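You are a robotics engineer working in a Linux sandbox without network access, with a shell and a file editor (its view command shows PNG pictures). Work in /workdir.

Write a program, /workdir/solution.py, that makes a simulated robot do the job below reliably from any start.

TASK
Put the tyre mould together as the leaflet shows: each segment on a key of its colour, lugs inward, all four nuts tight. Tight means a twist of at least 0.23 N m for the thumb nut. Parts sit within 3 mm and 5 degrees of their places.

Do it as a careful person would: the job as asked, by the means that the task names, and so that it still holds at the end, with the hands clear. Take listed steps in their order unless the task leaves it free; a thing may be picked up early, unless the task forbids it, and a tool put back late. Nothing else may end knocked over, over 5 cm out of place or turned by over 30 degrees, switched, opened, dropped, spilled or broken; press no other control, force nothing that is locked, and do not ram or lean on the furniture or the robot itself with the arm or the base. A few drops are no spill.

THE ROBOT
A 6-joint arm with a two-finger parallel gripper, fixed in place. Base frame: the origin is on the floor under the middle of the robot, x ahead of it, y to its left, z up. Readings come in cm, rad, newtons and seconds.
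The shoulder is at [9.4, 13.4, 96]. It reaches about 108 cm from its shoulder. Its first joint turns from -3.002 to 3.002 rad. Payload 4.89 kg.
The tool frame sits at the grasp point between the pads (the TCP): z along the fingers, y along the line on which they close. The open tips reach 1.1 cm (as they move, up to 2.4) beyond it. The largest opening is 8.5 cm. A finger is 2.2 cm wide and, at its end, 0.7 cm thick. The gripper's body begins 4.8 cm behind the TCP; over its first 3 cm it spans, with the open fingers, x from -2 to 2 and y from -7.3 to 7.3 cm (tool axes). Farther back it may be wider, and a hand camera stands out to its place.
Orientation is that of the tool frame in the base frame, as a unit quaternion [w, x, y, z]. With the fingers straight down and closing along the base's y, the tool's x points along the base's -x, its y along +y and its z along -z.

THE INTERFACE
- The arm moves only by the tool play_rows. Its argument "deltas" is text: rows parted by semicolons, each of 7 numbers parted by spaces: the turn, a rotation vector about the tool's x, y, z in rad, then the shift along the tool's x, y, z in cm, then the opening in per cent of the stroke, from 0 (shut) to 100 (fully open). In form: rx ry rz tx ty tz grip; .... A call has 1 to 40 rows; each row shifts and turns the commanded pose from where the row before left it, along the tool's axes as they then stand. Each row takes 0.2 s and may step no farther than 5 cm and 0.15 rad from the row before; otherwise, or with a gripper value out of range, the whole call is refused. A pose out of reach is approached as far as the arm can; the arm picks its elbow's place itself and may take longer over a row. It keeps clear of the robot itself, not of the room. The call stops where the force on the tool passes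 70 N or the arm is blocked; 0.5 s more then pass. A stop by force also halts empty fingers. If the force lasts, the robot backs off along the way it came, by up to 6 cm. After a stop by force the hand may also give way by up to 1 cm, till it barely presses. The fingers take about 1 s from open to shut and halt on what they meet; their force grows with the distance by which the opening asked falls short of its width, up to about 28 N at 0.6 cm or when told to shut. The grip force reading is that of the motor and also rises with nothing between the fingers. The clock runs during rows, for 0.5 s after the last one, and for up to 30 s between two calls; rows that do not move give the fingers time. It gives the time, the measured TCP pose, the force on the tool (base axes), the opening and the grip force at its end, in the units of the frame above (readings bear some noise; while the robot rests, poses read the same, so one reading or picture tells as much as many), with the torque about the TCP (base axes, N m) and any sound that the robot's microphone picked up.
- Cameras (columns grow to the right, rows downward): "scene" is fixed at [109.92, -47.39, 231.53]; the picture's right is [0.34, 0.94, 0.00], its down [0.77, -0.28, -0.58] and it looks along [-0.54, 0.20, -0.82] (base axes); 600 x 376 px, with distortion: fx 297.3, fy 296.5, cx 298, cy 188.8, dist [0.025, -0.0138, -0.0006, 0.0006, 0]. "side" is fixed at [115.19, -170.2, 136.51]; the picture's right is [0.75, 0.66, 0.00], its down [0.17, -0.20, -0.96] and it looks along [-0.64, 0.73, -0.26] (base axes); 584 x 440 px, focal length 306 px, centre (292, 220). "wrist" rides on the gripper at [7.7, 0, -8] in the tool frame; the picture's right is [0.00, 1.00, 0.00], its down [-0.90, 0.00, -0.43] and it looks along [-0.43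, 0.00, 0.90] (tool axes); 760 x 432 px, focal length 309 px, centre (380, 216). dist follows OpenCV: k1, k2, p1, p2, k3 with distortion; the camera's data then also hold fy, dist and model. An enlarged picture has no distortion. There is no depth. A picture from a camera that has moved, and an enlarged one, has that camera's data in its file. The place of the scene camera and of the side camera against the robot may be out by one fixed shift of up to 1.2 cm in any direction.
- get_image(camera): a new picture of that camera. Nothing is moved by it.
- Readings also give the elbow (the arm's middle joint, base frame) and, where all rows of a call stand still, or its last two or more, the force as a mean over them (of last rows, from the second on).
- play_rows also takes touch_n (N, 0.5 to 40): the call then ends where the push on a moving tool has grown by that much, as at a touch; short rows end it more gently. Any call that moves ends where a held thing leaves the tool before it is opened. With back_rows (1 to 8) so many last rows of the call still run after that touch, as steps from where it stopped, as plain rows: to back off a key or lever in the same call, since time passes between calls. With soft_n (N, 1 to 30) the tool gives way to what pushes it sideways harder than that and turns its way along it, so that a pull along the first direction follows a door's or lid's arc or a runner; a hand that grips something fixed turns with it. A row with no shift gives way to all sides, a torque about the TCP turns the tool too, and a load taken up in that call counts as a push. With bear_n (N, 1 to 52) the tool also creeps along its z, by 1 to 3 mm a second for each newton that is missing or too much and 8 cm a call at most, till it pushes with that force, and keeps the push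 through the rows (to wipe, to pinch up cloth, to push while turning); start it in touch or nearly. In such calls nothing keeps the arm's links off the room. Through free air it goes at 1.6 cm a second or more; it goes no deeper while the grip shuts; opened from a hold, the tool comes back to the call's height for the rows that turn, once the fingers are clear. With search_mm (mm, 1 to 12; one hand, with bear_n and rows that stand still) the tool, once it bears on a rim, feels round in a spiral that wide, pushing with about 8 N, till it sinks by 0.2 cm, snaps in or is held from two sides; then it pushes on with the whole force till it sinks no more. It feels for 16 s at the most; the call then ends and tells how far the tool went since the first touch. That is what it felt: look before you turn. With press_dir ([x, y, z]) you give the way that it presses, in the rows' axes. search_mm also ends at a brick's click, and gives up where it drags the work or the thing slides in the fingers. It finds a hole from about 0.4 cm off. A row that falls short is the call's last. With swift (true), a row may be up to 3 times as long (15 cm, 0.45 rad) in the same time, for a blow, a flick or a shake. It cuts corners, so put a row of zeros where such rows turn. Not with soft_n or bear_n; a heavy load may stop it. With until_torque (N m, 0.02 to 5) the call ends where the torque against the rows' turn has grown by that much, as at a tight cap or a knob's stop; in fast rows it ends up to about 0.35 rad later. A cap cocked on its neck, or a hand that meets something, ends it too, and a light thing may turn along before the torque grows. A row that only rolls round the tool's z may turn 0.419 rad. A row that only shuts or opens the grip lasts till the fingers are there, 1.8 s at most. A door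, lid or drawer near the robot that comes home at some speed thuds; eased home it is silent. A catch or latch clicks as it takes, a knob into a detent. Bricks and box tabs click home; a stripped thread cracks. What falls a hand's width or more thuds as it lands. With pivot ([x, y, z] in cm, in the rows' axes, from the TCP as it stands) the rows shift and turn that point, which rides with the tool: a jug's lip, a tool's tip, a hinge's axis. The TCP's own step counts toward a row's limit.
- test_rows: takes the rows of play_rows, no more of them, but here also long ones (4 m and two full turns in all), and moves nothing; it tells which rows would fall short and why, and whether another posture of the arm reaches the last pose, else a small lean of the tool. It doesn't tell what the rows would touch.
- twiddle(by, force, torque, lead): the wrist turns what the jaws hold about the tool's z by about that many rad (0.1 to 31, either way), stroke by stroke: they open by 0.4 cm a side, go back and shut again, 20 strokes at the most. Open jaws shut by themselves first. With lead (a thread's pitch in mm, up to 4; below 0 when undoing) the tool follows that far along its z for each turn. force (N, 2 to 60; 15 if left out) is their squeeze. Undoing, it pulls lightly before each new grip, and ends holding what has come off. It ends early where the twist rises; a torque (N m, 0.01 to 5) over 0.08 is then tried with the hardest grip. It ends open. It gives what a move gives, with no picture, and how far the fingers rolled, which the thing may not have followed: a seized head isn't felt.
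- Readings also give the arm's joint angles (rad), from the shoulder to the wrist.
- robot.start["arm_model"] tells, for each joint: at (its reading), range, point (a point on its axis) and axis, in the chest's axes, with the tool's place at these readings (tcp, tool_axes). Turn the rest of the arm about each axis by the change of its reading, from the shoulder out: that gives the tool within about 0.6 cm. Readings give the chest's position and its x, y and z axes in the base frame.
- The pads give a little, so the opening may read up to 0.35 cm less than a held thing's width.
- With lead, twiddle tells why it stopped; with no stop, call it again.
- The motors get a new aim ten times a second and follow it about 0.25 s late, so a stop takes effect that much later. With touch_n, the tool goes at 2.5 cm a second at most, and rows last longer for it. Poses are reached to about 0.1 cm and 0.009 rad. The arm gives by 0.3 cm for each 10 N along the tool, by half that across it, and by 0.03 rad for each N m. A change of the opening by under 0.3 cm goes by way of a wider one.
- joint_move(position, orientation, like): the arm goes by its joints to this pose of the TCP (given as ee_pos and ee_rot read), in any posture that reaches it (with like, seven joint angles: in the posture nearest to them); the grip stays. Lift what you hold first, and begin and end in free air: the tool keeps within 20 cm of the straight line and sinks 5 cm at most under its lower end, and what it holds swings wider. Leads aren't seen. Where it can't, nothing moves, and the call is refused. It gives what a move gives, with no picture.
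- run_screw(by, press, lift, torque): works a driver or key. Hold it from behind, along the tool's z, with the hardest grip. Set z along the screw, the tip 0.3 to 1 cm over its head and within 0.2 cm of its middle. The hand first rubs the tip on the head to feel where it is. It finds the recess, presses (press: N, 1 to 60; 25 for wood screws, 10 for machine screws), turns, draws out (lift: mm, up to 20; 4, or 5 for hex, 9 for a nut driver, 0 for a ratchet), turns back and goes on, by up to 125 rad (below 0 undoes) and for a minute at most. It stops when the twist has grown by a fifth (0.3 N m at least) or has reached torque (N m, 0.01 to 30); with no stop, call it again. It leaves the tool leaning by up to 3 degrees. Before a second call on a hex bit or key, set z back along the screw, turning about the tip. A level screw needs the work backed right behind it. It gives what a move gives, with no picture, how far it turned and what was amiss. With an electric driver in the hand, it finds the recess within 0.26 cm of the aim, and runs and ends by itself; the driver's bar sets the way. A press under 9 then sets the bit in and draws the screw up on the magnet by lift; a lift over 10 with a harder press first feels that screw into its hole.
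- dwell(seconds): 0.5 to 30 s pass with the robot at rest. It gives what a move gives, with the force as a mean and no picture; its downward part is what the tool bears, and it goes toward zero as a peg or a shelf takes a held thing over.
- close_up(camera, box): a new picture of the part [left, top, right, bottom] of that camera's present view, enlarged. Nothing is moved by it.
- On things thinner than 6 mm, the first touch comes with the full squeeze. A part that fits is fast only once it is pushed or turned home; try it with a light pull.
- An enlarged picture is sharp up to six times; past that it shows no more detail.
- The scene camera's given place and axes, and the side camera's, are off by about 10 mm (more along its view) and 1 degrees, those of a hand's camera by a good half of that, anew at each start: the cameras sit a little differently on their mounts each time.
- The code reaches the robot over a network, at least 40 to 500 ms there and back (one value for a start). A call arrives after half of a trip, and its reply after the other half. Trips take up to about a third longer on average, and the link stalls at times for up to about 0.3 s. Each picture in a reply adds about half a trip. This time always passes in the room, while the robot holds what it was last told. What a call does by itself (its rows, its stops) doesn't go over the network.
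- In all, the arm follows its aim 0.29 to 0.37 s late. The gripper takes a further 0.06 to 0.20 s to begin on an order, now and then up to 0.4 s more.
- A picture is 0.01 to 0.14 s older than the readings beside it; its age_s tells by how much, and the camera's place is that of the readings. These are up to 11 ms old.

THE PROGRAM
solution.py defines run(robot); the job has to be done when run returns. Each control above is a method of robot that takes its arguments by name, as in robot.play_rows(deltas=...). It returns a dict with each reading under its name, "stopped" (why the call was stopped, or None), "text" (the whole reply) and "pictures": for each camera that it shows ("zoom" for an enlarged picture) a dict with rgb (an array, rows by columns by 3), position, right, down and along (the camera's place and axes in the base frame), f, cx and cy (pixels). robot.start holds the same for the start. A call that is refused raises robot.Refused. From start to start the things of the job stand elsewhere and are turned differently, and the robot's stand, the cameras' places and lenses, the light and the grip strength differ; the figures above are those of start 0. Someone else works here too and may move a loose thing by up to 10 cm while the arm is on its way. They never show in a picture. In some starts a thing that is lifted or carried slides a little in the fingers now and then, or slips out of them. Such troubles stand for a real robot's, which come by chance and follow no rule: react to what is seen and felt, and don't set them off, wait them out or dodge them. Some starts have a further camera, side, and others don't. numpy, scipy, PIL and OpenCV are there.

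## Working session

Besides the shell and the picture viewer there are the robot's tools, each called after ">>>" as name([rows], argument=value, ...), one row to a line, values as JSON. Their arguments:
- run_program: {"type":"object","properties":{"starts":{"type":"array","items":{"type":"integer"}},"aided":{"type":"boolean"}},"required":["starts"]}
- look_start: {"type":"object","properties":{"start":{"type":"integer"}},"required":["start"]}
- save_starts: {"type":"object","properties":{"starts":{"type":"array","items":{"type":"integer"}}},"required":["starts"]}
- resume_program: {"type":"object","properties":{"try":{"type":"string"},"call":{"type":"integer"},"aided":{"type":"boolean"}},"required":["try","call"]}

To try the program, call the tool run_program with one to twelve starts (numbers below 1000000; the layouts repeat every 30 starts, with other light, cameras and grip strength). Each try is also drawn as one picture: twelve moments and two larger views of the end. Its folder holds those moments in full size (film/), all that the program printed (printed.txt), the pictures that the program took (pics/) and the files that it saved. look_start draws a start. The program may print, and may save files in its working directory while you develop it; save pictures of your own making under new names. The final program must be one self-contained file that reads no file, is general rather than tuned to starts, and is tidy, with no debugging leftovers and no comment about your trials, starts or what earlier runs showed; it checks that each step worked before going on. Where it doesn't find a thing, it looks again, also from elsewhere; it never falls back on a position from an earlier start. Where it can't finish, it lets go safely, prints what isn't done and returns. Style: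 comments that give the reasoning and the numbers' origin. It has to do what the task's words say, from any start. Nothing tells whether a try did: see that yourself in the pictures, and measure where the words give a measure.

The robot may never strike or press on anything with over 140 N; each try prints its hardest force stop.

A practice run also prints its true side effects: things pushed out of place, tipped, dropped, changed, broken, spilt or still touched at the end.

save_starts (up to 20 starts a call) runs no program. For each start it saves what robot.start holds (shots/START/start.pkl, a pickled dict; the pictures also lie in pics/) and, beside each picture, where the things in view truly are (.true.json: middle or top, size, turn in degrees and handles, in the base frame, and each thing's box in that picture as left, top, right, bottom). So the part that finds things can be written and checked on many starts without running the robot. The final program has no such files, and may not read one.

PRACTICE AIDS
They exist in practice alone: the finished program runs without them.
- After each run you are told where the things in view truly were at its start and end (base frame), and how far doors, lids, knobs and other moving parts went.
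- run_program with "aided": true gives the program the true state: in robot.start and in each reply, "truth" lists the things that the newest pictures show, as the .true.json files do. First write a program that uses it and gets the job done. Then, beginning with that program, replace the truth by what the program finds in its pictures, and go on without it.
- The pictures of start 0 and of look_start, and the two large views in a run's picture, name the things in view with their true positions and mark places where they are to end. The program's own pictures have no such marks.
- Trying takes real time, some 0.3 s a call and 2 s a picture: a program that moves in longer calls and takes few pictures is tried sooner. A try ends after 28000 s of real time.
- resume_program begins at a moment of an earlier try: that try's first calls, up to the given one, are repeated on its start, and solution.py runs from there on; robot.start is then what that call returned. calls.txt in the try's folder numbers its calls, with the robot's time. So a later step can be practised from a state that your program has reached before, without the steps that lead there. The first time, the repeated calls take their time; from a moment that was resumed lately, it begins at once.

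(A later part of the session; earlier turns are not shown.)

```bash
cd /workdir; cat src/g_grasp.py; cat src/h_eyes.py
```

```text
# ----------------------------------------------------------------------------------------
# Choosing grasps
# ----------------------------------------------------------------------------------------
@lru_cache(None)
def hand_points(width, opening):
    """Points (tool frame) round all that the hand sweeps while it shuts from 'opening' to 'width'."""
    def box(xs, ys, z):
        return np.array([(x, side * y, z) for x in xs for y in ys for side in (-1, 1)])

    points = []
    for up in np.append(np.arange(0, 2.2, 0.35), np.arange(2.6, 9.5, 0.6)):
        half_width, outer = finger_size(up, opening)
        inner = width / 2 + 0.15 if up < 6 else 0
        ys = np.linspace(inner, opening / 2 + outer, 7)
        points.append(box(np.linspace(-half_width, half_width, 7 if up == 0 else 3), ys, fingertip(width) - up))
    circle = heading(np.linspace(0, 2 * np.pi, 30))
    points += [4.6 * circle - back * Z for back in np.arange(8, 24, 1.5)]
    # The camera, with 1 cm to spare because its real place differs from the stated one.
    points += [CAMERA[:3, 3] + 2.6 * (np.cos(a) * circle + np.sin(a) * Z) for a in np.linspace(-1.2, 1.5, 7)]
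    return np.vstack(points)


class Grasp:
    """A hold on a part: the pads close along 'across' on a point, with the tips 'depth' past it."""

    def __init__(self, point, along, across, width, depth, cost=0.0, final=True):
        R = np.stack([np.cross(across, along), across, along], 1)
        self.tool = pose(point + (depth - fingertip(width)) * along, R)
        self.width, self.cost, self.final = width, cost, final


def grasps_from_above(radius, angles, height, width, leans=(0, -0.15, 0.15, -0.3, 0.3)):
    """Holds with the tips down to 'height' and the pads closing along a radius of the part's axis."""
    return [Grasp(radius * heading(angle) + (height + 1.1 * abs(np.tan(lean))) * Z,
                  rot(lean * heading(angle)) @ -Z, side * heading(angle), width, 0, 6 * abs(lean) + 3 * abs(angle))
            for angle in np.array(angles, float) for lean in leans for side in (-1, 1)]


def slanted_grasps(point, width, cost, final, slants=(25, 35, 45, 55, 65)):
    """Holds that slant between a part's axis and its side, to take it lying and set it down upright."""
    return [Grasp(np.array(point, float), rot(way * slant * Y) @ -Z, side * Y, width, depth, cost - depth, final)
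            for slant in np.radians(slants) for way in (-1, 1) for side in (-1, 1)
            for depth in (-0.1, 0.25, 0.7)]


def segment_grasps():
    holds = []
    for height, cost in ((2.1, 0), (2.5, 1.5), (2.9, 5)):
        for grasp in grasps_from_above(7.35, (0, -0.1, 0.1, -0.17, 0.17), height, 2.9):
            grasp.tool, grasp.cost = shifted(grasp.tool, -FINE.middle), grasp.cost + cost
            holds.append(grasp)
    # A lying segment has one curved face on the bench; it is held by its outer corners.
    return holds + slanted_grasps((0.6, 0, 0), 6.7, 3, False)


GRASPS = {LOWER: grasps_from_above(0, [0], -0.1, 4.8),
          UPPER: grasps_from_above(0, np.arange(12) * np.pi / 12, -0.45, 4.0),
          CORE: grasps_from_above(0, [0], -0.5, 5.4) + slanted_grasps((0, 0, 0), 5.4, 3, False),
          RING: grasps_from_above(9.44, [0], -0.9, 1.2, [0]),
          COARSE: segment_grasps(),
          FINE: segment_grasps(),
          BUSH: grasps_from_above(0, [0], 0.5, 1.8) + slanted_grasps((0, 0, 0.8), 1.8, 3, True),
          NUT: grasps_from_above(0, [0], -0.2, 2.8, [0]) + slanted_grasps((0, 0, 0.4), 2.8, 3, True)
          + slanted_grasps((0, 0, 0.4), 2.8, 3, False, (125, 135, 145))}


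def equivalents(solid, T, count=24):
    """The poses that a part's symmetry makes the same as T."""
    if not solid.round:
        return [T]
    flips = [np.eye(3), rot(np.pi * X)] if solid in (BUSH, CORE) else [np.eye(3)]
    # Counting turns from the horizontal makes sure that a lying part gets a level grip.
    level = azimuth(T[2, :2]) if np.sin(tilt(T)) > 0.05 else 0.0
    return [T @ pose(R=rot((level + angle) * Z) @ flip) for angle in np.arange(count) * 2 * np.pi / count for flip in flips]


class Relief:
    """Heights of everything on the bench, seen from above: the hand comes down on it from there."""
    STEP, SIZE = 0.15, 1000
    # What it costs to come within 0, 0.15, 0.45, 0.9 and 1.8 cm of something.
    MARGINS = ((0, 40), (1, 8), (3, 3), (6, 1), (12, 0.3))

    def __init__(self, centre, heights):
        self.corner, self.heights = centre[:2] - self.STEP * self.SIZE / 2, heights
        self.centre = centre

    def cells(self, points):
        index = np.clip(((points[..., :2] - self.corner) / self.STEP + 0.5).astype(int), 0, self.SIZE - 1)
        return index[..., 1], index[..., 0]

    def with_things(self, things):
        heights = self.heights.copy()
        for thing in things:
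            points = apply(thing.T, thing.solid.shell)
            np.maximum.at(heights, self.cells(points), points[:, 2].astype(np.float32))
        return Relief(self.centre, cv2.morphologyEx(heights, cv2.MORPH_CLOSE, np.ones((3, 3))))

    @cached_property
    def widened(self):
        return [cv2.dilate(self.heights, cv2.getStructuringElement(cv2.MORPH_ELLIPSE, (2 * margin + 1,) * 2))
                for margin, _ in self.MARGINS]

    def under(self, points, margin=0):
        """The points put on the relief; 'margin' picks one of the MARGINS."""
        return points * (1, 1, 0) + self.widened[margin][self.cells(points)][..., None] * Z

    def resting(self, cloud, spots):
        """Where a cloud's origin comes to rest when it is let down over each spot."""
        return spots * (1, 1, 0) + (self.heights[self.cells(spots[:, None] + cloud)] - cloud[:, 2]).max(1)[:, None] * Z

    def crowding(self, points):
        """A cost that grows as points come near anything; over 40 they run into it."""
        cells = self.cells(points)
        depths = [(heights[cells] - points[:, 2]).max() + 0.1 for heights in self.widened]
        return sum(cost * np.clip(depth / 0.3, 0, 1) for depth, (_, cost) in zip(depths, self.MARGINS)) + 5 * max(depths[0], 0)


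# ----------------------------------------------------------------------------------------
# Looking at the bench
# ----------------------------------------------------------------------------------------
KEYS = 7.67 * heading(np.arange(8) * np.pi / 4) + 0.3 * Z
BED_THICKNESS, BOARD_THICKNESS = 1.8, 0.8
COUNTS = {RING: 1, UPPER: 1, LOWER: 1, CORE: 1, COARSE: 4, FINE: 4, BUSH: 4, NUT: 4}
GROUPS = ((RING,), (UPPER,), (LOWER,), (CORE,), (COARSE, FINE), (BUSH,), (NUT,))
SURE = 0.38  # in close pictures parts score 0.45 to 0.7, chance likenesses under 0.3
FLAT = (1.0, 1.0, 0.03, 0.001, 0.001, 0.1)


def find_keys(view, pixels_per_cm):
    """The bed's pose and its keys' pixels, from the octagon of red and blue spots; None if it isn't there."""
    small = cv2.GaussianBlur(view.rgb, (0, 0), 0.7)
    around = cv2.medianBlur(small.clip(0, 255).astype(np.uint8), int(2 * pixels_per_cm) * 2 + 1)
    a, b, _ = np.moveaxis(chroma(small) - chroma(around.astype(np.float32)), -1, 0)
    spots, slopes = [], []
    for mask in (a > 0.35, (a < -0.12) & (b < -0.25)):
        _, _, stats, centres = cv2.connectedComponentsWithStats(mask.astype(np.uint8))
        area = stats[:, cv2.CC_STAT_AREA] / pixels_per_cm ** 2
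        spots.append(centres[(area > 0.4) & (area < 6)] + 0.5)
        rays = np.column_stack([(spots[-1] - view.centre) / view.focal, np.ones(len(spots[-1]))]) @ view.camera[:3, :3].T
        slopes.append(rays / -rays[:, 2:])
    best = None
    # Any two red spots may be opposite keys; how far apart they look gives the bed's depth.
    for p, q in combinations(slopes[0], 2) if len(slopes[1]) else ():
        depth = 2 * KEYS[0, 0] / norm(p - q)
        bed = pose(view.eye + depth * (p + q) / 2 - 0.3 * Z, rot(azimuth(p - q) * Z))
        misses = [norm(view.eye + depth * slopes[k % 2] - key) for k, key in enumerate(apply(bed, KEYS))]
        count = sum(miss.min() < 0.9 for miss in misses)
        if count >= 7 and 0.6 < view.focal / depth / pixels_per_cm < 1.7 and (best is None or count > best[0]):
            best = count, bed, [spots[k % 2][miss.argmin()] for k, miss in enumerate(misses) if miss.min() < 0.9]
    return best and best[1:]


class Eyes:
    """Takes pictures with the hand camera, and keeps what is known of the bench."""

    def __init__(self, robot, arm):
        self.robot, self.arm = robot, arm
        self.mount, self.grey = np.eye(4), np.zeros(3)
        self.bed = self.frame = self.cells = self.ground = self.allowed = self.free = None
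        self.loose, self.fitted = [], []
        self.ghosts = []  # parts that were not there when the hand came for them
        self.doubts, self.looks, self.unseen = [], [], None  # of the search under way
        self.surveys = self.rounds = 0

    @property
    def bench(self):
        return self.bed.position[2] - BED_THICKNESS

    @property
    def mould(self):
        return [self.bed] + [Thing(solid, self.bed.T @ place) for solid, place in self.fitted]

    def relief(self, without=None):
        return self.ground.with_things([thing for thing in self.mould + self.loose if thing is not without])

    def look(self, point=None, radius=None):
        """A picture from where the hand is, enlarged to a radius about a point if those are given."""
        if point is None:
            picture = self.robot.get_image(camera="wrist")["pictures"]["wrist"]
        else:
            x, y, depth = apply(inv(self.arm.pose @ CAMERA @ self.mount), point)
            size = np.array([WIDTH, HEIGHT]) / 2
            half = size * np.clip(radius * FOCAL / depth / size[1], 1 / 6, 1)
            centre = np.clip(size + FOCAL * np.array([x, y]) / depth, half, 2 * size - half)
            box = [int(value) for value in (*(centre - half), *(centre + half))]
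            picture = self.robot.close_up(camera="wrist", box=box)["pictures"]["zoom"]
        return View(picture, self.arm.reading["finger_gap"], self.mount, self.grey)

    def go_and_face(self, point, yaw, pitch, distance):
        """Aims the camera at a point, which comes to lie just above the fingers in the picture.

        Where the arm can't take that view, it turns outward and leans: out for a far point, back for a near one."""
        outward = azimuth(point - self.arm.base)
        lean = 0.7 if norm((point - self.arm.base)[:2]) > 55 else -0.9
        for share in np.linspace(0, 1, 21):
            R = hand(yaw + share * wrap(outward - yaw), pitch + share * (lean - pitch))
            T = pose(point - R @ (CAMERA[:3, 3] + distance * rot(0.1 * Y) @ CAMERA[:3, 2]), R)
            if self.arm.reaches(T) and self.keeps_in_front(T):
                raised = shifted(self.arm.aim, max(0, T[2, 3] - self.arm.aim[2, 3]) * Z)
                stopped = self.arm.move(raised, T, T, step=12, turn=0.4, swift=True)
                if stopped:
                    raise Trouble(stopped)
                return True
        return False

    def keeps_in_front(self, tool):
        """The back of the bench has the leaflet on it and a shelf 60 cm over it; the wrist stays out of there."""
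        if self.frame is None:
            return True
        tip, wrist = apply(inv(self.frame) @ tool, [0 * Z, -WRIST_TO_TCP * Z])
        return tip[0] < 22 and wrist[0] < (22 if wrist[2] > 40 else 30)

    def find_bed(self):
        """Looks down on the room round the robot, from ever wider angles, until the keys show."""
        start = self.arm.pose[:3, 3] - self.arm.base
        for turn in (0.4, -0.4, 1.2, -1.2, 0.8, 0.0, 2.0, -2.0):
            angle = azimuth(start) + turn
            self.arm.move(pose(self.arm.base + 50 * heading(angle) + start[2] * Z, hand(angle, -0.3)))
            view = self.look()
            for pixels_per_cm in (7, 4):
                found = find_keys(view, pixels_per_cm)
                if found:
                    return found[0]
        raise Trouble("the bed was not found")

    def calibrate(self, bed):
        """Sees the bed from four sides, and solves for the camera's true mount and the bed's pose together."""
        views, sightings = [], []
        for yaw, pitch, distance in ((-1.7, 0, 26), (0, -0.35, 28), (0.9, 0.35, 28), (1.9, 0, 26)):
            self.go_and_face(bed[:3, 3], azimuth(bed[:3, 3] - self.arm.base) + yaw, pitch, distance)
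            view = self.look(bed[:3, 3], 13.5)
            views.append(view)
            found = find_keys(view, view.focal / distance)
            if found:
                seen = pose(found[0][:3, 3], rot(wrap(azimuth(found[0][:3, 0]) - azimuth(bed[:3, 0]), np.pi / 2) * Z) @ bed[:3, :3])
                keys = view.project(apply(seen, KEYS))[0]
                sightings += [(view, KEYS[norm(keys - spot).argmin()], spot) for spot in found[1]]
        if len(sightings) < 21:
            raise Trouble("the keys were not seen from enough sides")

        def adjust(step):
            mount = self.mount @ pose(step[4:7], rot(step[7:]))
            for view in views:
                view.set_mount(mount)
            return mount, pose(bed[:3, 3] + step[:3], rot(step[3] * Z) @ bed[:3, :3])

        def misses(step):
            moved = adjust(step)[1]
            return np.concatenate([view.project(apply(moved, key))[0] - spot for view, key, spot in sightings])

        self.mount, bed = adjust(least_squares(misses, np.zeros(10), loss="soft_l1").x)
        for reach in CLOSE_FIT + (0.02, 0.02):
            H, g = np.eye(10), np.zeros(10)
            for view, points, motion, error, votes, sigma in matches(views, BED, bed, reach):
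                local = motion @ view.camera[:3, :3]
                J = np.column_stack([motion, np.cross(points - bed[:3, 3], motion)[:, 2],
                                     -local, -np.cross(apply(view.to_camera, points), local)])
                H, g = H + J.T * (votes / sigma ** 2) @ J, g + J.T * (votes / sigma ** 2) @ error
            self.mount, bed = adjust(np.linalg.solve(H, g))
        if fit(views, BED, bed, [0.03], FLAT)[1] < 0.35:
            raise Trouble("the camera could not be calibrated")
        plain = apply(bed, 4 * heading(np.arange(40.0)))
        self.grey = np.median(np.vstack([chroma(view.rgb[view.pixels(plain)[:2]]) for view in views[1:2]]), 0)
        self.bed = Thing(BED, bed)
        # The bed stands square to the bench, whose front is the side that faces the robot.
        toward = azimuth(bed[:3, 3] - self.arm.base)
        self.frame = pose(bed[:3, 3] - BED_THICKNESS * Z, rot((toward + wrap(azimuth(bed[:3, 0]) - toward, np.pi / 2)) * Z))
        across, along = np.mgrid[-36:39:CELL, -69:72:CELL]
        self.cells = apply(self.frame, np.dstack([across, along, 0 * along]))

    def survey(self):
        """Pictures of the whole bench from two rows of places 36 cm above it, a little elsewhere each time."""
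        views, offset = [], (0, 5, -5)[self.surveys % 3]
        self.surveys += 1
        for across, along in ((-13, 14), (-13, 41), (12, 41), (12, 14), (12, -13), (12, -40), (-13, -40), (-13, -13)):
            point = apply(self.frame, (across + offset / 2, along + offset, 0))
            self.go_and_face(point, azimuth(self.frame[:3, 0]), -0.25, 36)
            views.append(self.look())
        return views

    def look_round(self, point):
        """Enlarged pictures of a spot from three sides, a little different ones each time."""
        self.rounds += 1
        outward = azimuth(point - self.arm.base) + 0.3 * np.sin(self.rounds)
        sides = ((-1.3, -0.05), (0.0, -0.4), (1.3, 0.05))[::(-1) ** self.rounds]
        return [self.look(point, 13) for yaw, pitch in sides if self.go_and_face(point, outward + yaw, pitch, 30)]

    def missing(self, solid):
        return COUNTS[solid] - sum(thing.solid is solid for thing in self.mould + self.loose)

    def within(self, point, radius):
        return norm((self.cells - point)[..., :2]) < radius

    def strike_off(self, views, things):
        """Forgets the parts that the pictures no longer show in their places."""
        for thing in things:
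            near = best_views(views, thing.position)
            if len(near) > 1 and judge(near, thing.solid, thing.T, 0.12) < 0.15:
                log("  gone", thing.solid.name, thing.position)  #dbg
                self.loose.remove(thing)

    def take_stock(self, views, allowed, least, groups=GROUPS, thorough=0):
        """Adds the missing parts that the pictures show, the big ones first.

        Thorough, it also looks for them on top of what is known (1), and leaning in any way (2)."""
        for view in views:
            view.margin = -0.8 if thorough else 500
            view.claim(self.mould + self.loose)
        for kinds in groups:
            wanted, found = {solid: self.missing(solid) for solid in kinds}, []
            for solid in [solid for solid in kinds if wanted[solid] > 0]:
                rests = any_rests(solid) if thorough > 1 else RESTS[solid]
                seeds = find_seeds(views, solid, rests, self.cells, allowed, self.relief() if thorough else self.ground)
                found += follow_up(views, solid, seeds, 20 if thorough > 1 else 6)
            found = [thing for thing in found if not any(map(thing.overlaps, self.mould + self.loose))]
            for thing in found:
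                thing.score -= 0.1 * sum(map(thing.resembles, self.ghosts))
            chosen = choose(found, wanted, least)
            self.loose += chosen
            for thing in chosen: log("  found", thing.solid.name, thing.position, "tilt %.0f score %.2f" % (np.degrees(tilt(thing.T)), thing.score), "thorough" * thorough)  #dbg
            for view in views:
                view.claim(chosen)
            self.doubts += choose([thing for thing in found if not any(map(thing.overlaps, chosen))], wanted, 0.27)
            for thing in choose([t for t in found if not any(map(t.overlaps, chosen))], {s: 1 for s in kinds}, 0.25): log("    (not)", thing.solid.name, thing.position, "tilt %.0f score %.2f" % (np.degrees(tilt(thing.T)), thing.score))  #dbg

    def unexplained(self, views):
        """Cells over which most views see neither bench nor board nor a known part."""
        for view in views:
            view.margin = 500
            view.claim(self.mould + self.loose)
        blobs, inside = np.zeros(self.allowed.shape, bool), ~grown(~self.allowed, 1.8)
        for height in (0.3, 1.8, 4.2):
            counts = colour_counts(views, self.ground.under(self.cells) + height * Z)
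            blobs |= opened(inside & (counts[..., :WOOD].sum(2) > 0.7 * counts.sum(2)), 0.5)
        return blobs

    def complete(self):
        return all(self.missing(solid) <= 0 for solid in COUNTS)

    def examine(self, spot):
        """Looks closely round a spot, and brings the list of loose parts up to date there."""
        views, region = self.look_round(spot * (1, 1, 0) + (self.bench + 2) * Z), self.allowed & self.within(spot, 12)
        log("  look at", spot[:2], len(views))  #dbg
        self.unseen &= ~self.within(spot, 10)
        self.strike_off(views, [thing for thing in self.loose if norm((thing.position - spot)[:2]) < 10])
        self.take_stock(views, region, SURE)
        self.looks.append(([view.source for view in views], region))

    def scour(self, interest):
        """Examines the cells of interest until nothing is missing, those near the bed first."""
        interest = interest * np.exp(-(norm(self.cells - self.bed.position) / 45) ** 2)
        while not self.complete() and (interest * self.unseen).any():
            best = ndimage.gaussian_filter(interest * self.unseen, 4 / CELL).argmax()
            self.examine(self.cells.reshape(-1, 3)[best])
            interest = interest * ~self.covered()

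    def rummage(self):
        """Goes through the close pictures again, for parts that lie on others or lean in some odd way."""
        for thorough in (1, 2):
            for sources, region in self.looks:
                if not self.complete():
                    self.take_stock([View(*source) for source in sources], region, SURE, thorough=thorough)
        self.looks = []

    def search(self, point=None, needed=None, views=None):
        """Looks for the missing parts: near a point, then wherever something unknown shows, then everywhere."""
        self.doubts, self.looks, self.unseen = [], [], self.allowed.copy()
        if point is not None:
            self.examine(point)
            self.rummage()
        if self.complete():
            return
        views = views or self.survey()
        self.strike_off(views, list(self.loose))
        self.take_stock(views, self.allowed, 0.35, GROUPS[:3])
        # Each blob counts the same, however large, or glare on the bench would outweigh a nut.
        patches, _ = ndimage.label(self.unexplained(views))
        self.scour((patches > 0) / np.bincount(patches.ravel())[patches])
        self.take_stock(views, self.allowed, 0.55)
        hints = [thing for thing in self.doubts if self.missing(thing.solid)] + [self.bed]
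        self.scour(np.any([self.within(thing.position, 1) for thing in hints], 0))
        self.rummage()
        if needed is not None and not any(thing.solid is needed for thing in self.loose):
            # The best of the doubtful is worth a try, since the hand looks again before it grips.
            doubts = [thing for thing in self.doubts if not any(map(thing.overlaps, self.mould + self.loose))]
            self.loose += choose(doubts, {solid: solid is needed for solid in COUNTS}, 0.3)
            self.scour(self.allowed)
            self.rummage()

    def covered(self):
        """Cells under, or close beside, the known parts."""
        return self.relief().under(self.cells, 4)[..., 2] > self.ground.under(self.cells, 4)[..., 2] + 0.3

    def free_spots(self, thing, count=3):
        """Spots of bare bench near a thing, with room for it and for the open hand."""
        relief = self.relief(without=thing)
        flat = relief.heights[relief.cells(self.cells)] < self.bench + 0.1
        room = CELL * ndimage.distance_transform_edt(flat) > max(thing.solid.radius + 2, 6)
        spots = self.cells[room & self.free]
        spots = spots[(norm(spots - thing.position) > 5) & (norm((spots - self.arm.base)[:, :2]) < 82)]
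        chosen = []
        while len(spots) and len(chosen) < count:
            chosen.append(spots[norm(spots - thing.position).argmin()])
            spots = spots[norm(spots - chosen[-1]) > 10]
        return chosen

    def map_bench(self, views):
        """Maps the bench and what else is on it: two boards, the leaflet, rags."""
        counts = colour_counts(views, self.cells + 0.4 * Z)
        wood, board = (counts[..., colour] > 0.5 * counts.sum(2) for colour in (WOOD, BOARD))
        corners = cv2.convexHull(cv2.findNonZero(opened(wood, 1.5).astype(np.uint8)))
        on_bench = cv2.fillConvexPoly(np.zeros(wood.shape, np.uint8), corners, 1) > 0
        heights = np.zeros(wood.shape, np.float32)
        # Parts hide some of each board, so it is taken as the rectangle round its blue.
        board = opened(board, 0.6)
        patches, count = ndimage.label(grown(board, 2.5))
        for patch in (board & (patches == k + 1) for k in range(count)):
            if patch.sum() * CELL ** 2 > 150:
                corners = cv2.boxPoints(cv2.minAreaRect(cv2.findNonZero(patch.astype(np.uint8))))
                cv2.fillConvexPoly(heights, np.round(corners).astype(int), BOARD_THICKNESS)
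        self.set_ground(heights)
        self.take_stock(views, on_bench, 0.3, GROUPS[:3])
        # Whatever else is wide and hides the bench is clutter; the leaflet's drawings must not pass for parts.
        counts = colour_counts(views, self.cells + 0.4 * Z)
        hidden = counts[..., WOOD:].sum(2) <= 0.2 * counts.sum(2)
        floor = ~on_bench & ((self.cells - self.bed.position) @ self.frame[:3, 0] < 0)
        wide = grown(opened(hidden & ~floor, 5), 4) & (heights == 0)
        clutter = wide & hidden
        self.set_ground(np.maximum(heights, on_bench * np.minimum(CELL * ndimage.distance_transform_edt(clutter), 10)))
        self.allowed = grown(on_bench, 0.6) & ~grown(opened(clutter, 1), 0.6) & self.within(self.arm.base, 103)
        self.allowed[:, [0, -1]] = False
        self.free = ~grown(~on_bench | wide, 5)

    def set_ground(self, heights):
        """Carries heights over the bench from the cells' grid to the relief's."""
        self.ground = Relief(self.bed.position, None)
        y, x = np.mgrid[:Relief.SIZE, :Relief.SIZE] * Relief.STEP + self.ground.corner[::-1, None, None]
        local = (np.dstack([x, y, 0 * x]) - self.cells[0, 0]) @ self.frame[:3, 1::-1]
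        heights = cv2.remap(heights.astype(np.float32), (local / CELL).astype(np.float32), None, cv2.INTER_NEAREST)
        self.ground.heights = heights + np.float32(self.bench)
```

```bash
cd /workdir; cat src/i_job.py
```

```text
# ----------------------------------------------------------------------------------------
# Handling parts
# ----------------------------------------------------------------------------------------
STUD_TOP = 7.0
BLOCKED = 40  # a plan that costs more than this runs into something
RELEASE = 0.7  # how much wider the fingers open to let go
Plan = namedtuple("Plan", "cost thing grasp part opening goal")
NO_PLAN = Plan(np.inf, *[None] * 5)


def cheapest(plans):
    return min(plans, key=lambda plan: plan.cost, default=NO_PLAN)


def way_out(tool):
    """The direction nearest to upward in which the pads slide along what is between them."""
    return unit(Z - tool[2, 1] * tool[:3, 1])


class Hand:
    """Picks parts up, carries them and puts them down."""

    def __init__(self, robot):
        self.robot, self.arm = robot, Arm(robot)
        self.eyes = Eyes(robot, self.arm)
        self.held = None  # the part in the hand, with its pose in the tool's frame
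        self.origin = None  # where it was picked up
        self.failed_grasps = []

    def hand_cost(self, relief, tool, width, opening):
        if tool[2, 2] > -0.3 or not (self.arm.reaches(tool) and self.arm.reaches(shifted(tool, 12 * Z))):
            return np.inf
        _, last, _, _, lowest = self.arm.joints(tool)
        # The wrist's housings have a radius of 6 cm and must pass over the parts.
        if lowest < self.eyes.bench + 13:
            return np.inf
        lean = max(np.arccos(-tool[2, 2].clip(-1, 1)) - np.pi / 4, 0)
        return relief.crowding(apply(tool, hand_points(width, opening))) + 0.15 * abs(last) + 6 * lean

    def pick_options(self, relief, thing, grasp):
        for part in equivalents(thing.solid, thing.T):
            tool = part @ grasp.tool
            failures = sum(norm(tool[:3, 3] - T[:3, 3]) < 1.5 and abs(tool[:3, 1] @ T[:3, 1]) > 0.9
                           and tool[:3, 2] @ T[:3, 2] > 0.98 for T in self.failed_grasps)
            for spare, extra in ((1.5, 0), (0.7, 2.5)):
                opening = min(grasp.width + spare, STROKE)
                cost = grasp.cost + extra + min(7 * failures, 21) + self.hand_cost(relief, tool, grasp.width, opening)
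                yield Plan(cost, thing, grasp, part, opening, None)

    def plan(self, thing, goals, final):
        """The grasp that leaves the hand most room, both where the part lies and at one of the goals."""
        relief, best = self.eyes.relief(without=thing), NO_PLAN
        for grasp in GRASPS[thing.solid]:
            if final and not grasp.final or grasp.cost > best.cost:
                continue
            pick = cheapest(self.pick_options(relief, thing, grasp))
            if pick.cost >= min(best.cost, 2 * BLOCKED):
                continue
            turned_to = self.arm.lean_and_yaw(pick.part @ grasp.tool)[3]
            for goal in goals:
                tool = goal @ grasp.tool
                cost = pick.cost + self.hand_cost(relief, tool, grasp.width, grasp.width + RELEASE)
                if cost < best.cost:
                    cost += 0.15 * abs(self.arm.lean_and_yaw(tool)[3] - turned_to) + 0.03 * norm(goal[:3, 3] - thing.position)
                    best = cheapest([best, pick._replace(cost=cost, goal=goal)])
        return best

    def check(self, stopped):
        if stopped and self.held and "left the tool" in stopped:
            # The hand has gone on for about half a second since the part fell.
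            name, where, self.held = self.held.solid.name, apply(self.arm.pose, self.held.position), None
            back = (self.origin - where) * (1, 1, 0)
            raise Trouble("the %s slipped out" % name, where + unit(back) * min(norm(back), 7))
        if stopped:
            raise Trouble(stopped, self.arm.pose[:3, 3])

    def travel(self, goal):
        """Up, across and down, with the hand and what it holds 1 cm over the studs and all else on the way."""
        points = hand_points(0, np.ceil(max(self.arm.gap, self.arm.reading["finger_gap"])))
        if self.held:
            points = np.vstack([points, self.held.cloud])
        relief, level = self.eyes.relief(), -np.inf
        for T in [self.arm.aim] + self.arm.path([goal], 1.5):
            there = apply(T, points)
            floor = np.maximum(relief.widened[-1][relief.cells(there)], self.eyes.bed.position[2] + STUD_TOP)
            level = max(level, T[2, 3] + (floor - there[:, 2]).max() + 1.0)
        ends = [shifted(T, max(0, level - T[2, 3]) * Z) for T in (self.arm.aim, goal)]
        # Parts go at 15 cm/s: the ring hangs from one side, with little grip to spare for jolts.
        pace = 0.63 if self.held else 1.0
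        self.check(self.arm.move(*ends, goal, step=4.8 * pace, turn=0.145 * pace, eased=bool(self.held)))

    def feel_to(self, goal, force):
        """Moves to a pose unless something pushes back. Returns by how much the hand fell short."""
        way = unit(goal[:3, 3] - self.arm.aim[:3, 3])
        stopped = self.arm.move(goal, step=0.5, touch_n=force)
        short = goal[:3, 3] - self.arm.pose[:3, 3]
        log("    feel: short %.2f" % (short @ way), short, "F", self.arm.reading["wrist_force"], "touch" if stopped else "")  #dbg
        if stopped and "as was asked" not in stopped:
            self.check(stopped)
        return short @ way if stopped else 0.0

    def rise(self, by, way=Z):
        self.check(self.arm.move(shifted(self.arm.aim, by * way), eased=bool(self.held)))

    def inspect(self, thing):
        """Measures a loose part from close by, and strikes it off if it isn't there."""
        view = self.eyes.look(thing.position, 1.25 * thing.solid.radius + 1)
        T, score = measure([view], thing.solid, thing.T, (0.5, 0.5, 0.05, 0.005, 0.005, 0.2), (0.7, 0.7, 0.3, 0.15, 0.15, 0.3))
        judged = judge([view], thing.solid, T, 0.05)
        log("    inspect: moved", T[:3, 3] - thing.position, "tilt %.1f score %.2f judged %.2f" % (np.degrees(tilt(T)), score, judged))  #dbg
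        if score < 0.28 or judged < 0.22:
            self.eyes.loose.remove(thing)
            self.eyes.ghosts.append(thing)
            raise Trouble("the %s is not where it was" % thing.solid.name, thing.position)
        thing.T = T

    def pick_up(self, plan):
        thing, grasp = plan.thing, plan.grasp
        log("  pick: cost %.1f opening %.1f" % (plan.cost, plan.opening), thing.position, "lean %.0f" % np.degrees(np.arccos(-(plan.part @ grasp.tool)[2, 2])), "t", self.arm.reading["t"])  #dbg
        self.arm.gap = plan.opening
        spin, up = inv(thing.T) @ plan.part, way_out(plan.part @ grasp.tool)
        # From 7 cm back along the fingers the part is in the middle of the picture.
        tool = plan.part @ grasp.tool
        self.travel(shifted(tool, 4 * Z - 3 * tool[:3, 2]))
        self.inspect(thing)
        tool = thing.T @ spin @ grasp.tool
        self.failed_grasps.append(tool)
        self.check(self.arm.settle(shifted(tool, 2.5 * up), up))
        if self.feel_to(tool, 6) > 0.35:
            raise Trouble("the fingers met something", thing.position)
        in_hand = inv(self.arm.pose) @ thing.T @ spin
        gap = self.arm.grip(0)
        log("    grip: gap %.2f for %.2f" % (gap, grasp.width), "F", self.arm.reading["wrist_force"], "in hand", in_hand[:3, 3])  #dbg
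        if not -0.5 < gap - grasp.width < 0.3:
            self.arm.grip(plan.opening)
            raise Trouble("the fingers did not close on the %s" % thing.solid.name, thing.position)
        self.eyes.loose.remove(thing)
        self.origin = thing.position
        # Shutting the fingers has drawn the part to the middle between them, and square to the pads.
        ideal = inv(grasp.tool)
        self.held = Thing(thing.solid, shifted(ideal, (in_hand[:3, 3] - ideal[:3, 3]) * [1, 0, 1]))
        self.check(self.arm.move(shifted(self.arm.aim, 2 * Z), step=0.7))
        self.failed_grasps.pop()

    def check_hold(self):
        """Measures how the part sits in the fingers; it may have slid."""
        solid, tool = self.held.solid, self.arm.pose
        expected = tool @ self.held.T
        view = self.eyes.look(expected[:3, 3], 1.1 * solid.radius + 0.6)
        turn = 0.005 if solid in (LOWER, CORE, BUSH, NUT) else 0.05
        T, score = measure([view], solid, expected, (0.15, 0.1, 0.05, turn, turn, turn), (0.5, 0.2, 0.5, 0.1, 0.2, 0.1), tool[:3, :3])
        change = inv(tool) @ T @ inv(self.held.T)  #dbg
        log("    hold: moved", (inv(tool) @ T)[:3, 3] - self.held.position, "turned", np.degrees(rotvec(change[:3, :3])), "score %.2f" % score, "gap", self.arm.reading["finger_gap"])  #dbg
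        if score < 0.22:
            raise Trouble("the %s has slid in the fingers" % solid.name, tool[:3, 3])
        self.held.T = inv(tool) @ T

    def let_go(self):
        self.held = None
        self.arm.grip(self.arm.reading["finger_gap"] + RELEASE)

    def resting_poses(self, thing, rotations):
        return [pose(spot - (thing.solid.cloud @ R[2]).min() * Z, R)
                for spot in self.eyes.free_spots(thing) for R in rotations]

    def put_down(self, goal):
        """Sets the held part on the bench by touch."""
        solid, tool = self.held.solid, goal @ inv(self.held.T)
        self.travel(shifted(tool, 2.5 * Z))
        self.feel_to(shifted(tool, -0.8 * Z), 4)
        thing = Thing(solid, shifted(goal, (self.arm.pose @ self.held.T - goal)[:3, 3] * [1, 1, 0]))
        self.let_go()
        self.eyes.loose.append(thing)
        self.rise(5, way_out(tool))

    def set_aside(self, thing):
        """Moves a part to a free spot: upright, or else on its side, from where the next hold can right it."""
        for up in (Z, X, -X):
            rotations = [rot(angle * Z) @ rot(swing(up, Z)) for angle in ANY_HEADING[::2]]
            plan = self.plan(thing, self.resting_poses(thing, rotations), False)
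            log("  aside:", thing.solid.name, up, "cost %.1f" % plan.cost)  #dbg
            if plan.cost < BLOCKED:
                self.pick_up(plan)
                self.travel(shifted(plan.goal @ plan.grasp.tool, 5 * Z))
                self.check_hold()
                self.put_down(plan.goal)
                return True
        return False

    def empty(self):
        """Puts down whatever is in the fingers, and takes the hand up out of the way."""
        if self.held and self.arm.reading["finger_gap"] > 0.5:
            thing = Thing(self.held.solid, self.arm.pose @ self.held.T)
            relief = self.eyes.relief()
            width = round(self.arm.reading["finger_gap"], 1)
            goals = self.resting_poses(thing, [rot(angle * Z) @ thing.T[:3, :3] for angle in ANY_HEADING[::3]])
            if goals:
                goal = min(goals, key=lambda T: self.hand_cost(relief, T @ inv(self.held.T), width, width + RELEASE))
                self.put_down(goal)
                return goal[:3, 3]
        if self.held:
            self.let_go()
        self.rise(max(self.eyes.bed.position[2] + STUD_TOP + 6 - self.arm.aim[2, 3], 0))
        return None


# ----------------------------------------------------------------------------------------
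# The job
# ----------------------------------------------------------------------------------------
def seat(angle, radius, height):
    """A part's place in the bed's frame, whose origin is the middle of its top face."""
    return pose(radius * heading(np.array(angle)) + height * Z, rot(angle * Z))


QUARTERS = np.arange(4) * np.pi / 2
# The leaflet's steps: the part, its places, the height at which its underside meets what guides it, and how far
# over its place the hand lets go: of the ring because a finger is inside it, of a nut where the thread begins.
Step = namedtuple("Step", "solid places entry let_go")
STEPS = (Step(LOWER, [seat(0, 0, 1.1)], 4.0, 0),
         Step(COARSE, [seat(a, 7.55, 2.2) for a in QUARTERS], 0.7, 0),
         Step(FINE, [seat(a + np.pi / 4, 7.55, 2.2) for a in QUARTERS], 4.4, 0),
         Step(CORE, [seat(0, 0, 3.3)], 4.0, 0),
         Step(RING, [seat(0, 0, 1.2)], 4.4, 4.25),
         Step(BUSH, [seat(a + np.pi / 4, 11.4, 2.2) for a in QUARTERS], STUD_TOP, 0),
         Step(UPPER, [seat(0, 0, 5.7)], STUD_TOP, 0),
         Step(NUT, [seat(a + np.pi / 4, 11.4, 6.0) for a in QUARTERS], STUD_TOP, 0.8))
PITCH = 1.25  # mm, of the studs' M8 thread
TORQUE = 0.3  # N m: the 0.23 asked for, and a margin for the wrist's reading, which errs by up to 0.05
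SEGMENTS = (COARSE, FINE)


class Job(Hand):
    def __init__(self, robot):
        super().__init__(robot)
        # The nuts are run down crosswise from 0.6 cm up, and then all tried again, as one may ease another.
        self.to_tighten = [(STEPS[-1].places[k], lift) for lift in (0.6, 0) for k in (0, 2, 1, 3)]

    def open_places(self, step):
        return [place for place in step.places if not any(
            solid is step.solid and norm(place[:3, 3] - taken[:3, 3]) < 1 for solid, taken in self.eyes.fitted)]

    def open_step(self):
        return next((step for step in STEPS if self.open_places(step)), None)

    def insert(self, step, place):
        """Takes the held part down onto its pin, key or stud. 'place' is where to let go, in the bed's frame."""
        solid = step.solid
        underside = place[2, 3] - solid.middle[2]

        def tool(lift, outward=0.0):
            return self.eyes.bed.T @ place @ pose((outward, 0, lift)) @ inv(self.held.T)

        # A segment comes down 0.35 cm too far out, where its wedge leaves 0.15 cm to each neighbour.
        outward = 0.35 if solid in SEGMENTS else 0.0
        self.travel(tool(STUD_TOP + 1.3 - underside, outward))
        for attempt in range(6):
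            self.check_hold()
            aside = 0.17 * heading(np.array(attempt * np.pi / 2)) * (attempt > 1)
            self.check(self.arm.settle(shifted(tool(step.entry + 0.4 - underside, outward), aside)))
            short = self.feel_to(shifted(tool(-0.2, outward), aside), 8 + 2 * attempt)
            if short < 0.45:
                break
            self.check(self.arm.move(tool(step.entry + 1.3 - underside, outward), step=1.0))
        else:
            raise Trouble("the %s did not go home" % solid.name, self.eyes.bed.position)
        if outward:
            self.rise(0.15)
            self.feel_to(shifted(self.arm.aim, tool(0, -0.1)[:3, 3] - tool(0, outward)[:3, 3]), 6)

    def sighting(self, views, solid, place):
        """The part that the pictures show at or near a place, or None, and whether it sits there as it should."""
        goal = self.eyes.bed.T @ place
        tight = (0.15, 0.05, 0.03, 0.01, 0.01, 0.01) if solid in SEGMENTS else (0.04, 0.04, 0.2, 0.01, 0.01, 0.01)
        lifts = {RING: np.arange(0, 4.5, 0.7), NUT: (0, 0.6)}.get(solid, (0,))
        T, score = max((measure(views, solid, shifted(goal, lift * Z), tight, (0.4, 0.4, 0.5, 0.1, 0.1, 0.1), goal[:3, :3])
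                        for lift in lifts), key=lambda pair: pair[1])
        thing, error = Thing(solid, T, judge(views, solid, T)), inv(goal) @ T
        log("    sighting:", solid.name, "off", error[:3, 3], "turned", np.degrees(rotvec(error[:3, :3])), "score %.2f judged %.2f" % (score, thing.score))  #dbg
        if score < 0.3 or thing.score < 0.2:
            return None, False
        # The task allows 0.3 cm and 5 degrees; a nut stands higher until it is run down.
        angle = tilt(error) if solid.round else norm(rotvec(error[:3, :3]))
        return thing, norm(error[:2, 3]) < 0.3 and error[2, 3] < (1.1 if solid is NUT else 0.3) and angle < 0.08

    def look_at_mould(self):
        return [view.claim(self.eyes.mould) for view in self.eyes.look_round(self.eyes.bed.position + 2 * Z)]

    def press_ring_home(self, place):
        """The ring slides down by itself, unless it cocks; then the shut fingers press on its high side."""
        for _ in range(10):
            ring, sits = self.sighting(self.look_at_mould(), RING, place)
            if sits or not ring:
                return sits
            # A finger's side passes 0.2 cm outside the segments; the ring's highest side goes 1 cm under its lowest.
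            sides = azimuth(self.eyes.bed.T[:3, 0]) + QUARTERS
            tops = ring.position[2] + 1.2 - self.eyes.bed.position[2] - 9.6 * heading(sides) @ ring.T[:3, 2]
            angle = sides[tops.argmax()]
            point = self.eyes.bed.position + 10.1 * heading(angle) + fingertip(0) * Z
            tool = min((pose(point, hand(angle + turn)) for turn in (0, np.pi)), key=lambda T: abs(self.arm.joints(T)[1]))
            self.arm.grip(0)
            self.travel(shifted(tool, (tops.max() + 4) * Z))
            self.check(self.arm.settle(shifted(tool, (tops.max() + 2.2) * Z)))
            self.feel_to(shifted(tool, max(tops.min() - 1.0, 2.1) * Z), 18)
            self.rise(8)
            self.arm.grip(STROKE)
        return False

    def review(self, step):
        """After a mishap at the bed: which parts are in their places? Until the ring is on, a segment may be knocked off."""
        eyes, views = self.eyes, self.look_at_mould()
        unsure = [(step.solid, place) for place in self.open_places(step)]
        if self.open_places(STEPS[4]):
            unsure = [pair for pair in eyes.fitted if pair[0] in SEGMENTS] + unsure
            eyes.fitted = [pair for pair in eyes.fitted if pair[0] not in SEGMENTS]
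        for solid, place in unsure:
            thing, sits = self.sighting(views, solid, place) if eyes.missing(solid) else (None, False)
            if sits or thing and solid is RING and self.press_ring_home(place):
                eyes.fitted.append((solid, place))
            elif thing and thing.score > 0.3 and solid is not RING:
                eyes.loose.append(thing)

    def install(self, step, plan):
        solid, place = step.solid, inv(self.eyes.bed.T) @ plan.goal
        self.pick_up(plan)
        self.insert(step, place)
        self.let_go()
        self.rise(7, way_out(self.arm.aim))
        place = shifted(place, -step.let_go * Z)
        if solid is RING:
            self.arm.gap = STROKE
            sits = self.press_ring_home(place)
        else:
            view = self.eyes.look(apply(self.eyes.bed.T, place[:3, 3]), 1.2 * solid.radius + 1)
            sits = self.sighting([view.claim(self.eyes.mould)], solid, place)[1]
        if not sits:
            raise Trouble("the %s is not in its place" % solid.name, self.eyes.bed.position)
        self.eyes.fitted.append((solid, place))

    def advance(self, step):
        """Fits one part, or else moves a part so that this becomes possible."""
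        solid, bed, loose = step.solid, self.eyes.bed.T, self.eyes.loose
        # What has fallen on the bed goes first.
        strays = [thing for thing in loose if (np.abs(apply(inv(bed), thing.cloud) - 10 * Z).max(1) < 10.3).any()]
        things = [thing for thing in strays or loose if thing.solid is solid]
        if not things and not strays:
            raise Trouble("no %s was found" % solid.name)
        raised = [bed @ shifted(place, step.let_go * Z) for place in self.open_places(step)]
        goals = [T for place in raised for T in equivalents(solid, place) if T[2, 2] > 0]
        if solid is UPPER:
            goals = [raised[0] @ pose(R=rot(a * Z)) for a in QUARTERS]
        plan = cheapest(self.plan(thing, goals, True) for thing in things)
        if plan.cost < BLOCKED:
            self.install(step, plan)
            return
        things = things or strays
        gaps = {other: min(norm(other.cloud - thing.position).min() - thing.solid.radius for thing in things)
                for other in loose if other not in things}
        neighbours = sorted((other for other in gaps if gaps[other] < 5), key=gaps.get)
        if not any(map(self.set_aside, things + neighbours)):
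            # It may have been mistaken for something else, so it has to be found anew.
            loose.remove(things[0])
            self.eyes.ghosts.append(things[0])
            raise Trouble("the hand finds no way to the %s" % things[0].solid.name, things[0].position)

    def tighten(self, place, lift):
        """Turns a nut until the wrist feels the torque, and sees that it has come down on the plate."""
        tools = [T @ GRASPS[NUT][0].tool for T in equivalents(NUT, self.eyes.bed.T @ shifted(place, lift * Z))]
        tool = min(tools, key=lambda T: abs(self.arm.joints(T)[1]))
        self.arm.gap = 4.0
        self.travel(shifted(tool, 4 * Z))
        self.check(self.arm.settle(shifted(tool, 2 * Z)))
        stopped = "the fingers met something" if self.feel_to(tool, 6) > 0.35 else None
        # A call turns it by about 17 rad, or 0.34 cm, so four are more than the thread is long.
        for _ in range(4):
            if not stopped:
                self.arm.reading = self.robot.twiddle(by=31, force=15, torque=TORQUE, lead=PITCH)
                self.arm.aim, stopped = self.arm.pose, self.arm.reading["stopped"]
                log("    twiddle:", {k: v for k, v in self.arm.reading.items() if k not in ("text", "pictures", "truth", "joint angles", "elbow", "chest position", "chest axes")}, "z", self.arm.pose[2, 3] - tool[2, 3])  #dbg
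        self.arm.grip(4.0)
        self.rise(7)
        goal = apply(self.eyes.bed.T, place[:3, 3])
        nut, sits = self.sighting([self.eyes.look(goal, 3).claim(self.eyes.mould)], NUT, place)
        if not (sits and nut.position[2] < goal[2] + 0.3 and "rose to the torque" in (stopped or "")):
            self.eyes.fitted = [(solid, T) for solid, T in self.eyes.fitted if solid is not NUT or norm((T - place)[:3, 3]) > 1]
            raise Trouble("a nut did not come tight", goal)

    def recover(self, where):
        """Frees the hand, and finds out where everything is now."""
        spot, step = self.empty(), self.open_step()
        self.arm.gap = STROKE
        if step and where is not None and norm((where - self.eyes.bed.position)[:2]) < 20:
            self.review(step)
            if self.eyes.complete() and spot is None and norm((where - self.eyes.bed.position)[:2]) < 1:
                return
        self.eyes.search(where if spot is None else spot, self.open_step() and self.open_step().solid)

    def begin(self):
        self.eyes.calibrate(self.eyes.find_bed())
        views = self.eyes.survey()
        self.eyes.map_bench(views)
        self.eyes.search(views=views)

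    def work(self):
        """Takes step after step, until all is done or eight attempts in a row have brought it no nearer."""
        trouble, best, in_vain = None, 0, 0
        while in_vain < 8 and (self.open_step() or self.to_tighten):
            try:
                if self.eyes.allowed is None:
                    self.begin()
                elif trouble:
                    self.recover(getattr(trouble, "where", None))
                trouble = None
                checkpoint(self)  #dbg
                if self.open_step():
                    log(self.open_step().solid.name)  #dbg
                    self.advance(self.open_step())
                elif self.to_tighten:
                    self.tighten(*self.to_tighten[0])
                    self.to_tighten.pop(0)
            except (Trouble, self.robot.Refused) as error:
                trouble = error
                print("Trouble:", trouble)
                log("  TROUBLE", trouble, self.arm.pose[:3, 3])  #dbg
                checkpoint(self)  #dbg
            progress = len(self.eyes.fitted) - len(self.to_tighten) + 8
            best, in_vain = max(best, progress), 0 if progress > best else in_vain + 1

    def finish(self):
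        """Leaves the hand empty, open and well over the work, and tells how far the job has come."""
        for _ in range(3 if self.eyes.allowed is not None else 0):
            try:
                self.empty()
                self.arm.grip(STROKE)
                self.rise(max(self.eyes.bench + 25 - self.arm.aim[2, 3], 0))
                break
            except (Trouble, self.robot.Refused) as trouble:
                print("Trouble:", trouble)
        undone = ["%d x %s" % (len(self.open_places(step)), step.solid.name) for step in STEPS if self.open_places(step)]
        if undone or self.to_tighten:
            print("Not done:", ", ".join(undone + ["tightening the nuts"]))
        else:
            print("The mould is together, and all four nuts are tight.")
```

```bash
cd /workdir; cat src/t_dev.py src/z_run.py my/dev.py my/s_notight.py; ls my runs
```

```text
import pickle, time, base64, zlib, sys, traceback
np.set_printoptions(suppress=True, linewidth=200, precision=2)
SOLIDS = {s.name: s for s in (BED, *COUNTS)}
CALLS = [0]; PICS = [0]; LOG = open('log.txt', 'a')
def log(*a):
    print("#%d" % CALLS[0], *[np.array(x) if isinstance(x, (list, tuple)) else x for x in a], file=LOG, flush=True)
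class Counting:
    def __init__(self, r): self.r = r; self.start = r.start; self.Refused = r.Refused
    def __getattr__(self, name):
        def call(**k):
            CALLS[0] += 1
            out = getattr(self.r, name)(**k)
            if "sound" in out and out["sound"]: log("    SOUND", out["sound"])
            if name in ("close_up", "get_image"): PICS[0] += 1
            return out
        return call
def checkpoint(job):
    e = job.eyes
    if e.allowed is None: return
    pickle.dump(dict(to_tighten=job.to_tighten, rounds=e.rounds, held=job.held and (job.held.solid.name, job.held.T), origin=job.origin, calls=CALLS[0], mount=e.mount, grey=e.grey, bed=e.bed.T, frame=e.frame, free=np.packbits(e.free), allowed=np.packbits(e.allowed), centre=e.ground.centre,
                     heights=zlib.compress(e.ground.heights.tobytes()), aim=job.arm.aim, gap=job.arm.gap, base=job.arm.base,
                     reading={k: v for k, v in job.arm.reading.items() if k not in ("pictures", "truth")},
                     loose=[(t.solid.name, t.T, t.score) for t in e.loose], fitted=[(s.name, T) for s, T in e.fitted],
                     ghosts=[(t.solid.name, t.T) for t in e.ghosts], failed=job.failed_grasps),
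                open("state%d.pkl" % CALLS[0], "wb"))
def restore(robot, s):
    robot.start = dict(robot.start, **s["reading"]); robot.start["arm_model"] = {"point": [np.zeros(3)]}; robot.start["chest position"] = s["base"]
    job = Job(robot); e = job.eyes; CALLS[0] = s["calls"]
    e.mount, e.grey, e.bed, e.frame = s["mount"], s["grey"], Thing(BED, s["bed"]), s["frame"]
    across, along = np.mgrid[-36:39:CELL, -69:72:CELL]
    e.cells = apply(e.frame, np.dstack([across, along, 0 * along]))
    e.free = np.unpackbits(s["free"])[:across.size].reshape(across.shape) > 0
    e.allowed = np.unpackbits(s.get("allowed", s["free"]))[:across.size].reshape(across.shape) > 0
    e.ground = Relief(s["centre"], np.frombuffer(zlib.decompress(s["heights"]), np.float32).reshape(Relief.SIZE, -1).copy())
    e.loose = [Thing(SOLIDS[n], T, sc) for n, T, sc in s["loose"]]; e.fitted = [(SOLIDS[n], T) for n, T in s["fitted"]]
    job.arm.aim, job.arm.gap = s["aim"], s["gap"]; job.failed_grasps = s.get("failed", []); e.ghosts = [Thing(SOLIDS[n], T) for n, T in s.get("ghosts", [])]
    job.to_tighten = s.get("to_tighten", job.to_tighten); e.rounds = s.get("rounds", 0); job.origin = s.get("origin")
    job.held = s.get("held") and Thing(SOLIDS[s["held"][0]], s["held"][1])
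    return job
def run(robot):
    t0 = time.time(); robot = Counting(robot)
    job = restore(robot, pickle.loads(base64.b64decode(STATE))) if STATE else Job(robot)
    try:
        exec(SCRIPT, dict(globals(), job=job, robot=robot)) if SCRIPT else (job.work(), job.finish())
    except Exception:
        print(traceback.format_exc())
    print("real %.0f cpu %.0f robot %.0f" % (time.time() - t0, time.process_time(), job.arm.reading["t"]))


def run(robot):
    job = Job(robot)
    job.work()
    job.finish()
import sys,pickle,glob,json,time,os
for _f in sorted(glob.glob('/workdir/src/[a-s]_*.py')): exec(compile(open(_f).read(),_f,'exec'))
def loadpic(run,n,kind='zoom'):
    p=json.load(open(f'/workdir/runs/{run}/pics/{n}_{kind}.json')); p={k:np.array(v) for k,v in p.items()}; p['rgb']=cv2.imread(f'/workdir/runs/{run}/pics/{n}_{kind}.png')[:,:,::-1]; return p
def draw(view,items,k=1,crop=None,text=None,size=None):
    im=np.clip(view.rgb[:,:,::-1],0,255).astype(np.uint8)
    o=np.zeros(2)
    if crop is not None:
        uv,d=view.project(np.array(crop[0],float)); h=crop[1]*view.focal/d; o=uv-h; k=size/(2*h)
        im=cv2.warpAffine(im,np.array([[k,0,-k*(o[0]-.5)-.5],[0,k,-k*(o[1]-.5)-.5]]),(size,size),flags=cv2.INTER_CUBIC)
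    else: im=cv2.resize(im,None,fx=k,fy=k,interpolation=cv2.INTER_CUBIC)
    for solid,T in items:
        P,D,_=solid.outline(apply(inv(T),view.eye)); P=apply(T,P); D=D@T[:3,:3].T
        uv,d=view.project(P); ok=view.shows(uv,d); e=view.project(P+0.15*solid.spacing*D)[0]-uv
        for a,b in zip(uv[ok],e[ok]):
            cv2.line(im,tuple((((a-b-o)*k-.5)*16).astype(int)),tuple((((a+b-o)*k-.5)*16).astype(int)),(0,255,0),1,cv2.LINE_AA,4)
    if text: cv2.putText(im,text,(3,14),0,.45,(0,255,255),1)
    return im
def mosaic(ims,cols,out='/workdir/my/a.png'):
    h=max(i.shape[0] for i in ims); w=max(i.shape[1] for i in ims)
    ims=[cv2.copyMakeBorder(i,0,h-i.shape[0],0,w-i.shape[1],0) for i in ims]
    while len(ims)%cols: ims.append(ims[0]*0)
    cv2.imwrite(out,np.vstack([np.hstack(ims[i:i+cols]) for i in range(0,len(ims),cols)]))
np.set_printoptions(suppress=True,linewidth=200,precision=3)
log=print
def state(run,n=None):
    fs=sorted(glob.glob(f'/workdir/runs/{run}/state*.pkl'),key=lambda f:int(f.split('state')[-1][:-4]))
    return pickle.load(open(fs[-1] if n is None else f'/workdir/runs/{run}/state{n}.pkl','rb'))
def view(run,n,gap=4,S=None):
    S=S or state(run); kind='zoom' if os.path.exists(f'/workdir/runs/{run}/pics/{n:03d}_zoom.png') else 'wrist'
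    return View(loadpic(run,'%03d'%n,kind),gap,S['mount'],S['grey'])
def pics(run): return sorted(int(os.path.basename(f)[:3 if os.path.basename(f)[3]=='_' else 4]) for f in glob.glob(f'/workdir/runs/{run}/pics/*.png') if not os.path.basename(f).startswith('000'))
class FakeRobot:
    start={'ee_pos':[50,2,111],'ee_rot':[0,0,1,0],'finger_gap':8.5,'t':0,'chest position':[0,0,96],'arm_model':pickle.load(open('/workdir/shots/0/start.pkl','rb'))['arm_model']}
def jobof(run,n=None):
    g=dict(globals()); src=open('/workdir/src/t_dev.py').read(); exec(src[src.index('def restore'):src.index('def run(')],g)
    import zlib; g.update(zlib=zlib,CALLS=[0],SOLIDS={s.name:s for s in (BED,*COUNTS)})
    return g['restore'](FakeRobot(),state(run,n))
def first(run): return min(int(f.split('state')[-1][:-4]) for f in glob.glob(f'/workdir/runs/{run}/state*.pkl'))
def picmap(run):
    calls=[l.split() for l in open(f'/workdir/runs/{run}/calls.txt')]; pc=[int(c[0]) for c in calls if c[-1] in('close_up','get_image')]
    return dict(zip(pc,pics(run)))
def lookat(run,call,count=3,gap=8.5,S=None):
    m=picmap(run); return [view(run,m[c],gap,S) for c in sorted(m) if c<=call][-count:]
job.to_tighten = []
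job.work()
job.finish()
my:
a.png
b.png
build.py
c.png
cal.pkl
cal0.py
cal1.py
det0.png
det28.png
det29.png
dev.py
ext.py
lib0.py
loose28.pkl
loose29.pkl
m.py
meas.py
meas2.py
mont.py
o28.txt
o29.txt
probe.pkl
rect.py
s_notight.py
s_ring.py
s_test.py
s_track.py
src_v1
src_v2
t1.py
t10.py
t11.py
t12.py
t13.py
t14.py
t15.py
t16.py
t17.py
t18.py
t2.py
t3.py
t4.py
t5.py
t6.py
t7.py
t8.py
t9.py
up.pkl
wr0.png
wr1.png
wr2.png

runs:
002_start1
004_start0
005_start0
006_start0
007_start1
008_start0
008_start29
009_start0
009_start11
009_start17
009_start21
009_start28
009_start29
009_start3
009_start6
010_start0
010_start1
011_start0
012_start0
013_start0
014_start0
014_start1
014_start2
014_start4
015_start28
015_start29
015_start3
015_start6
016_start3
017_start29
017_start3
```

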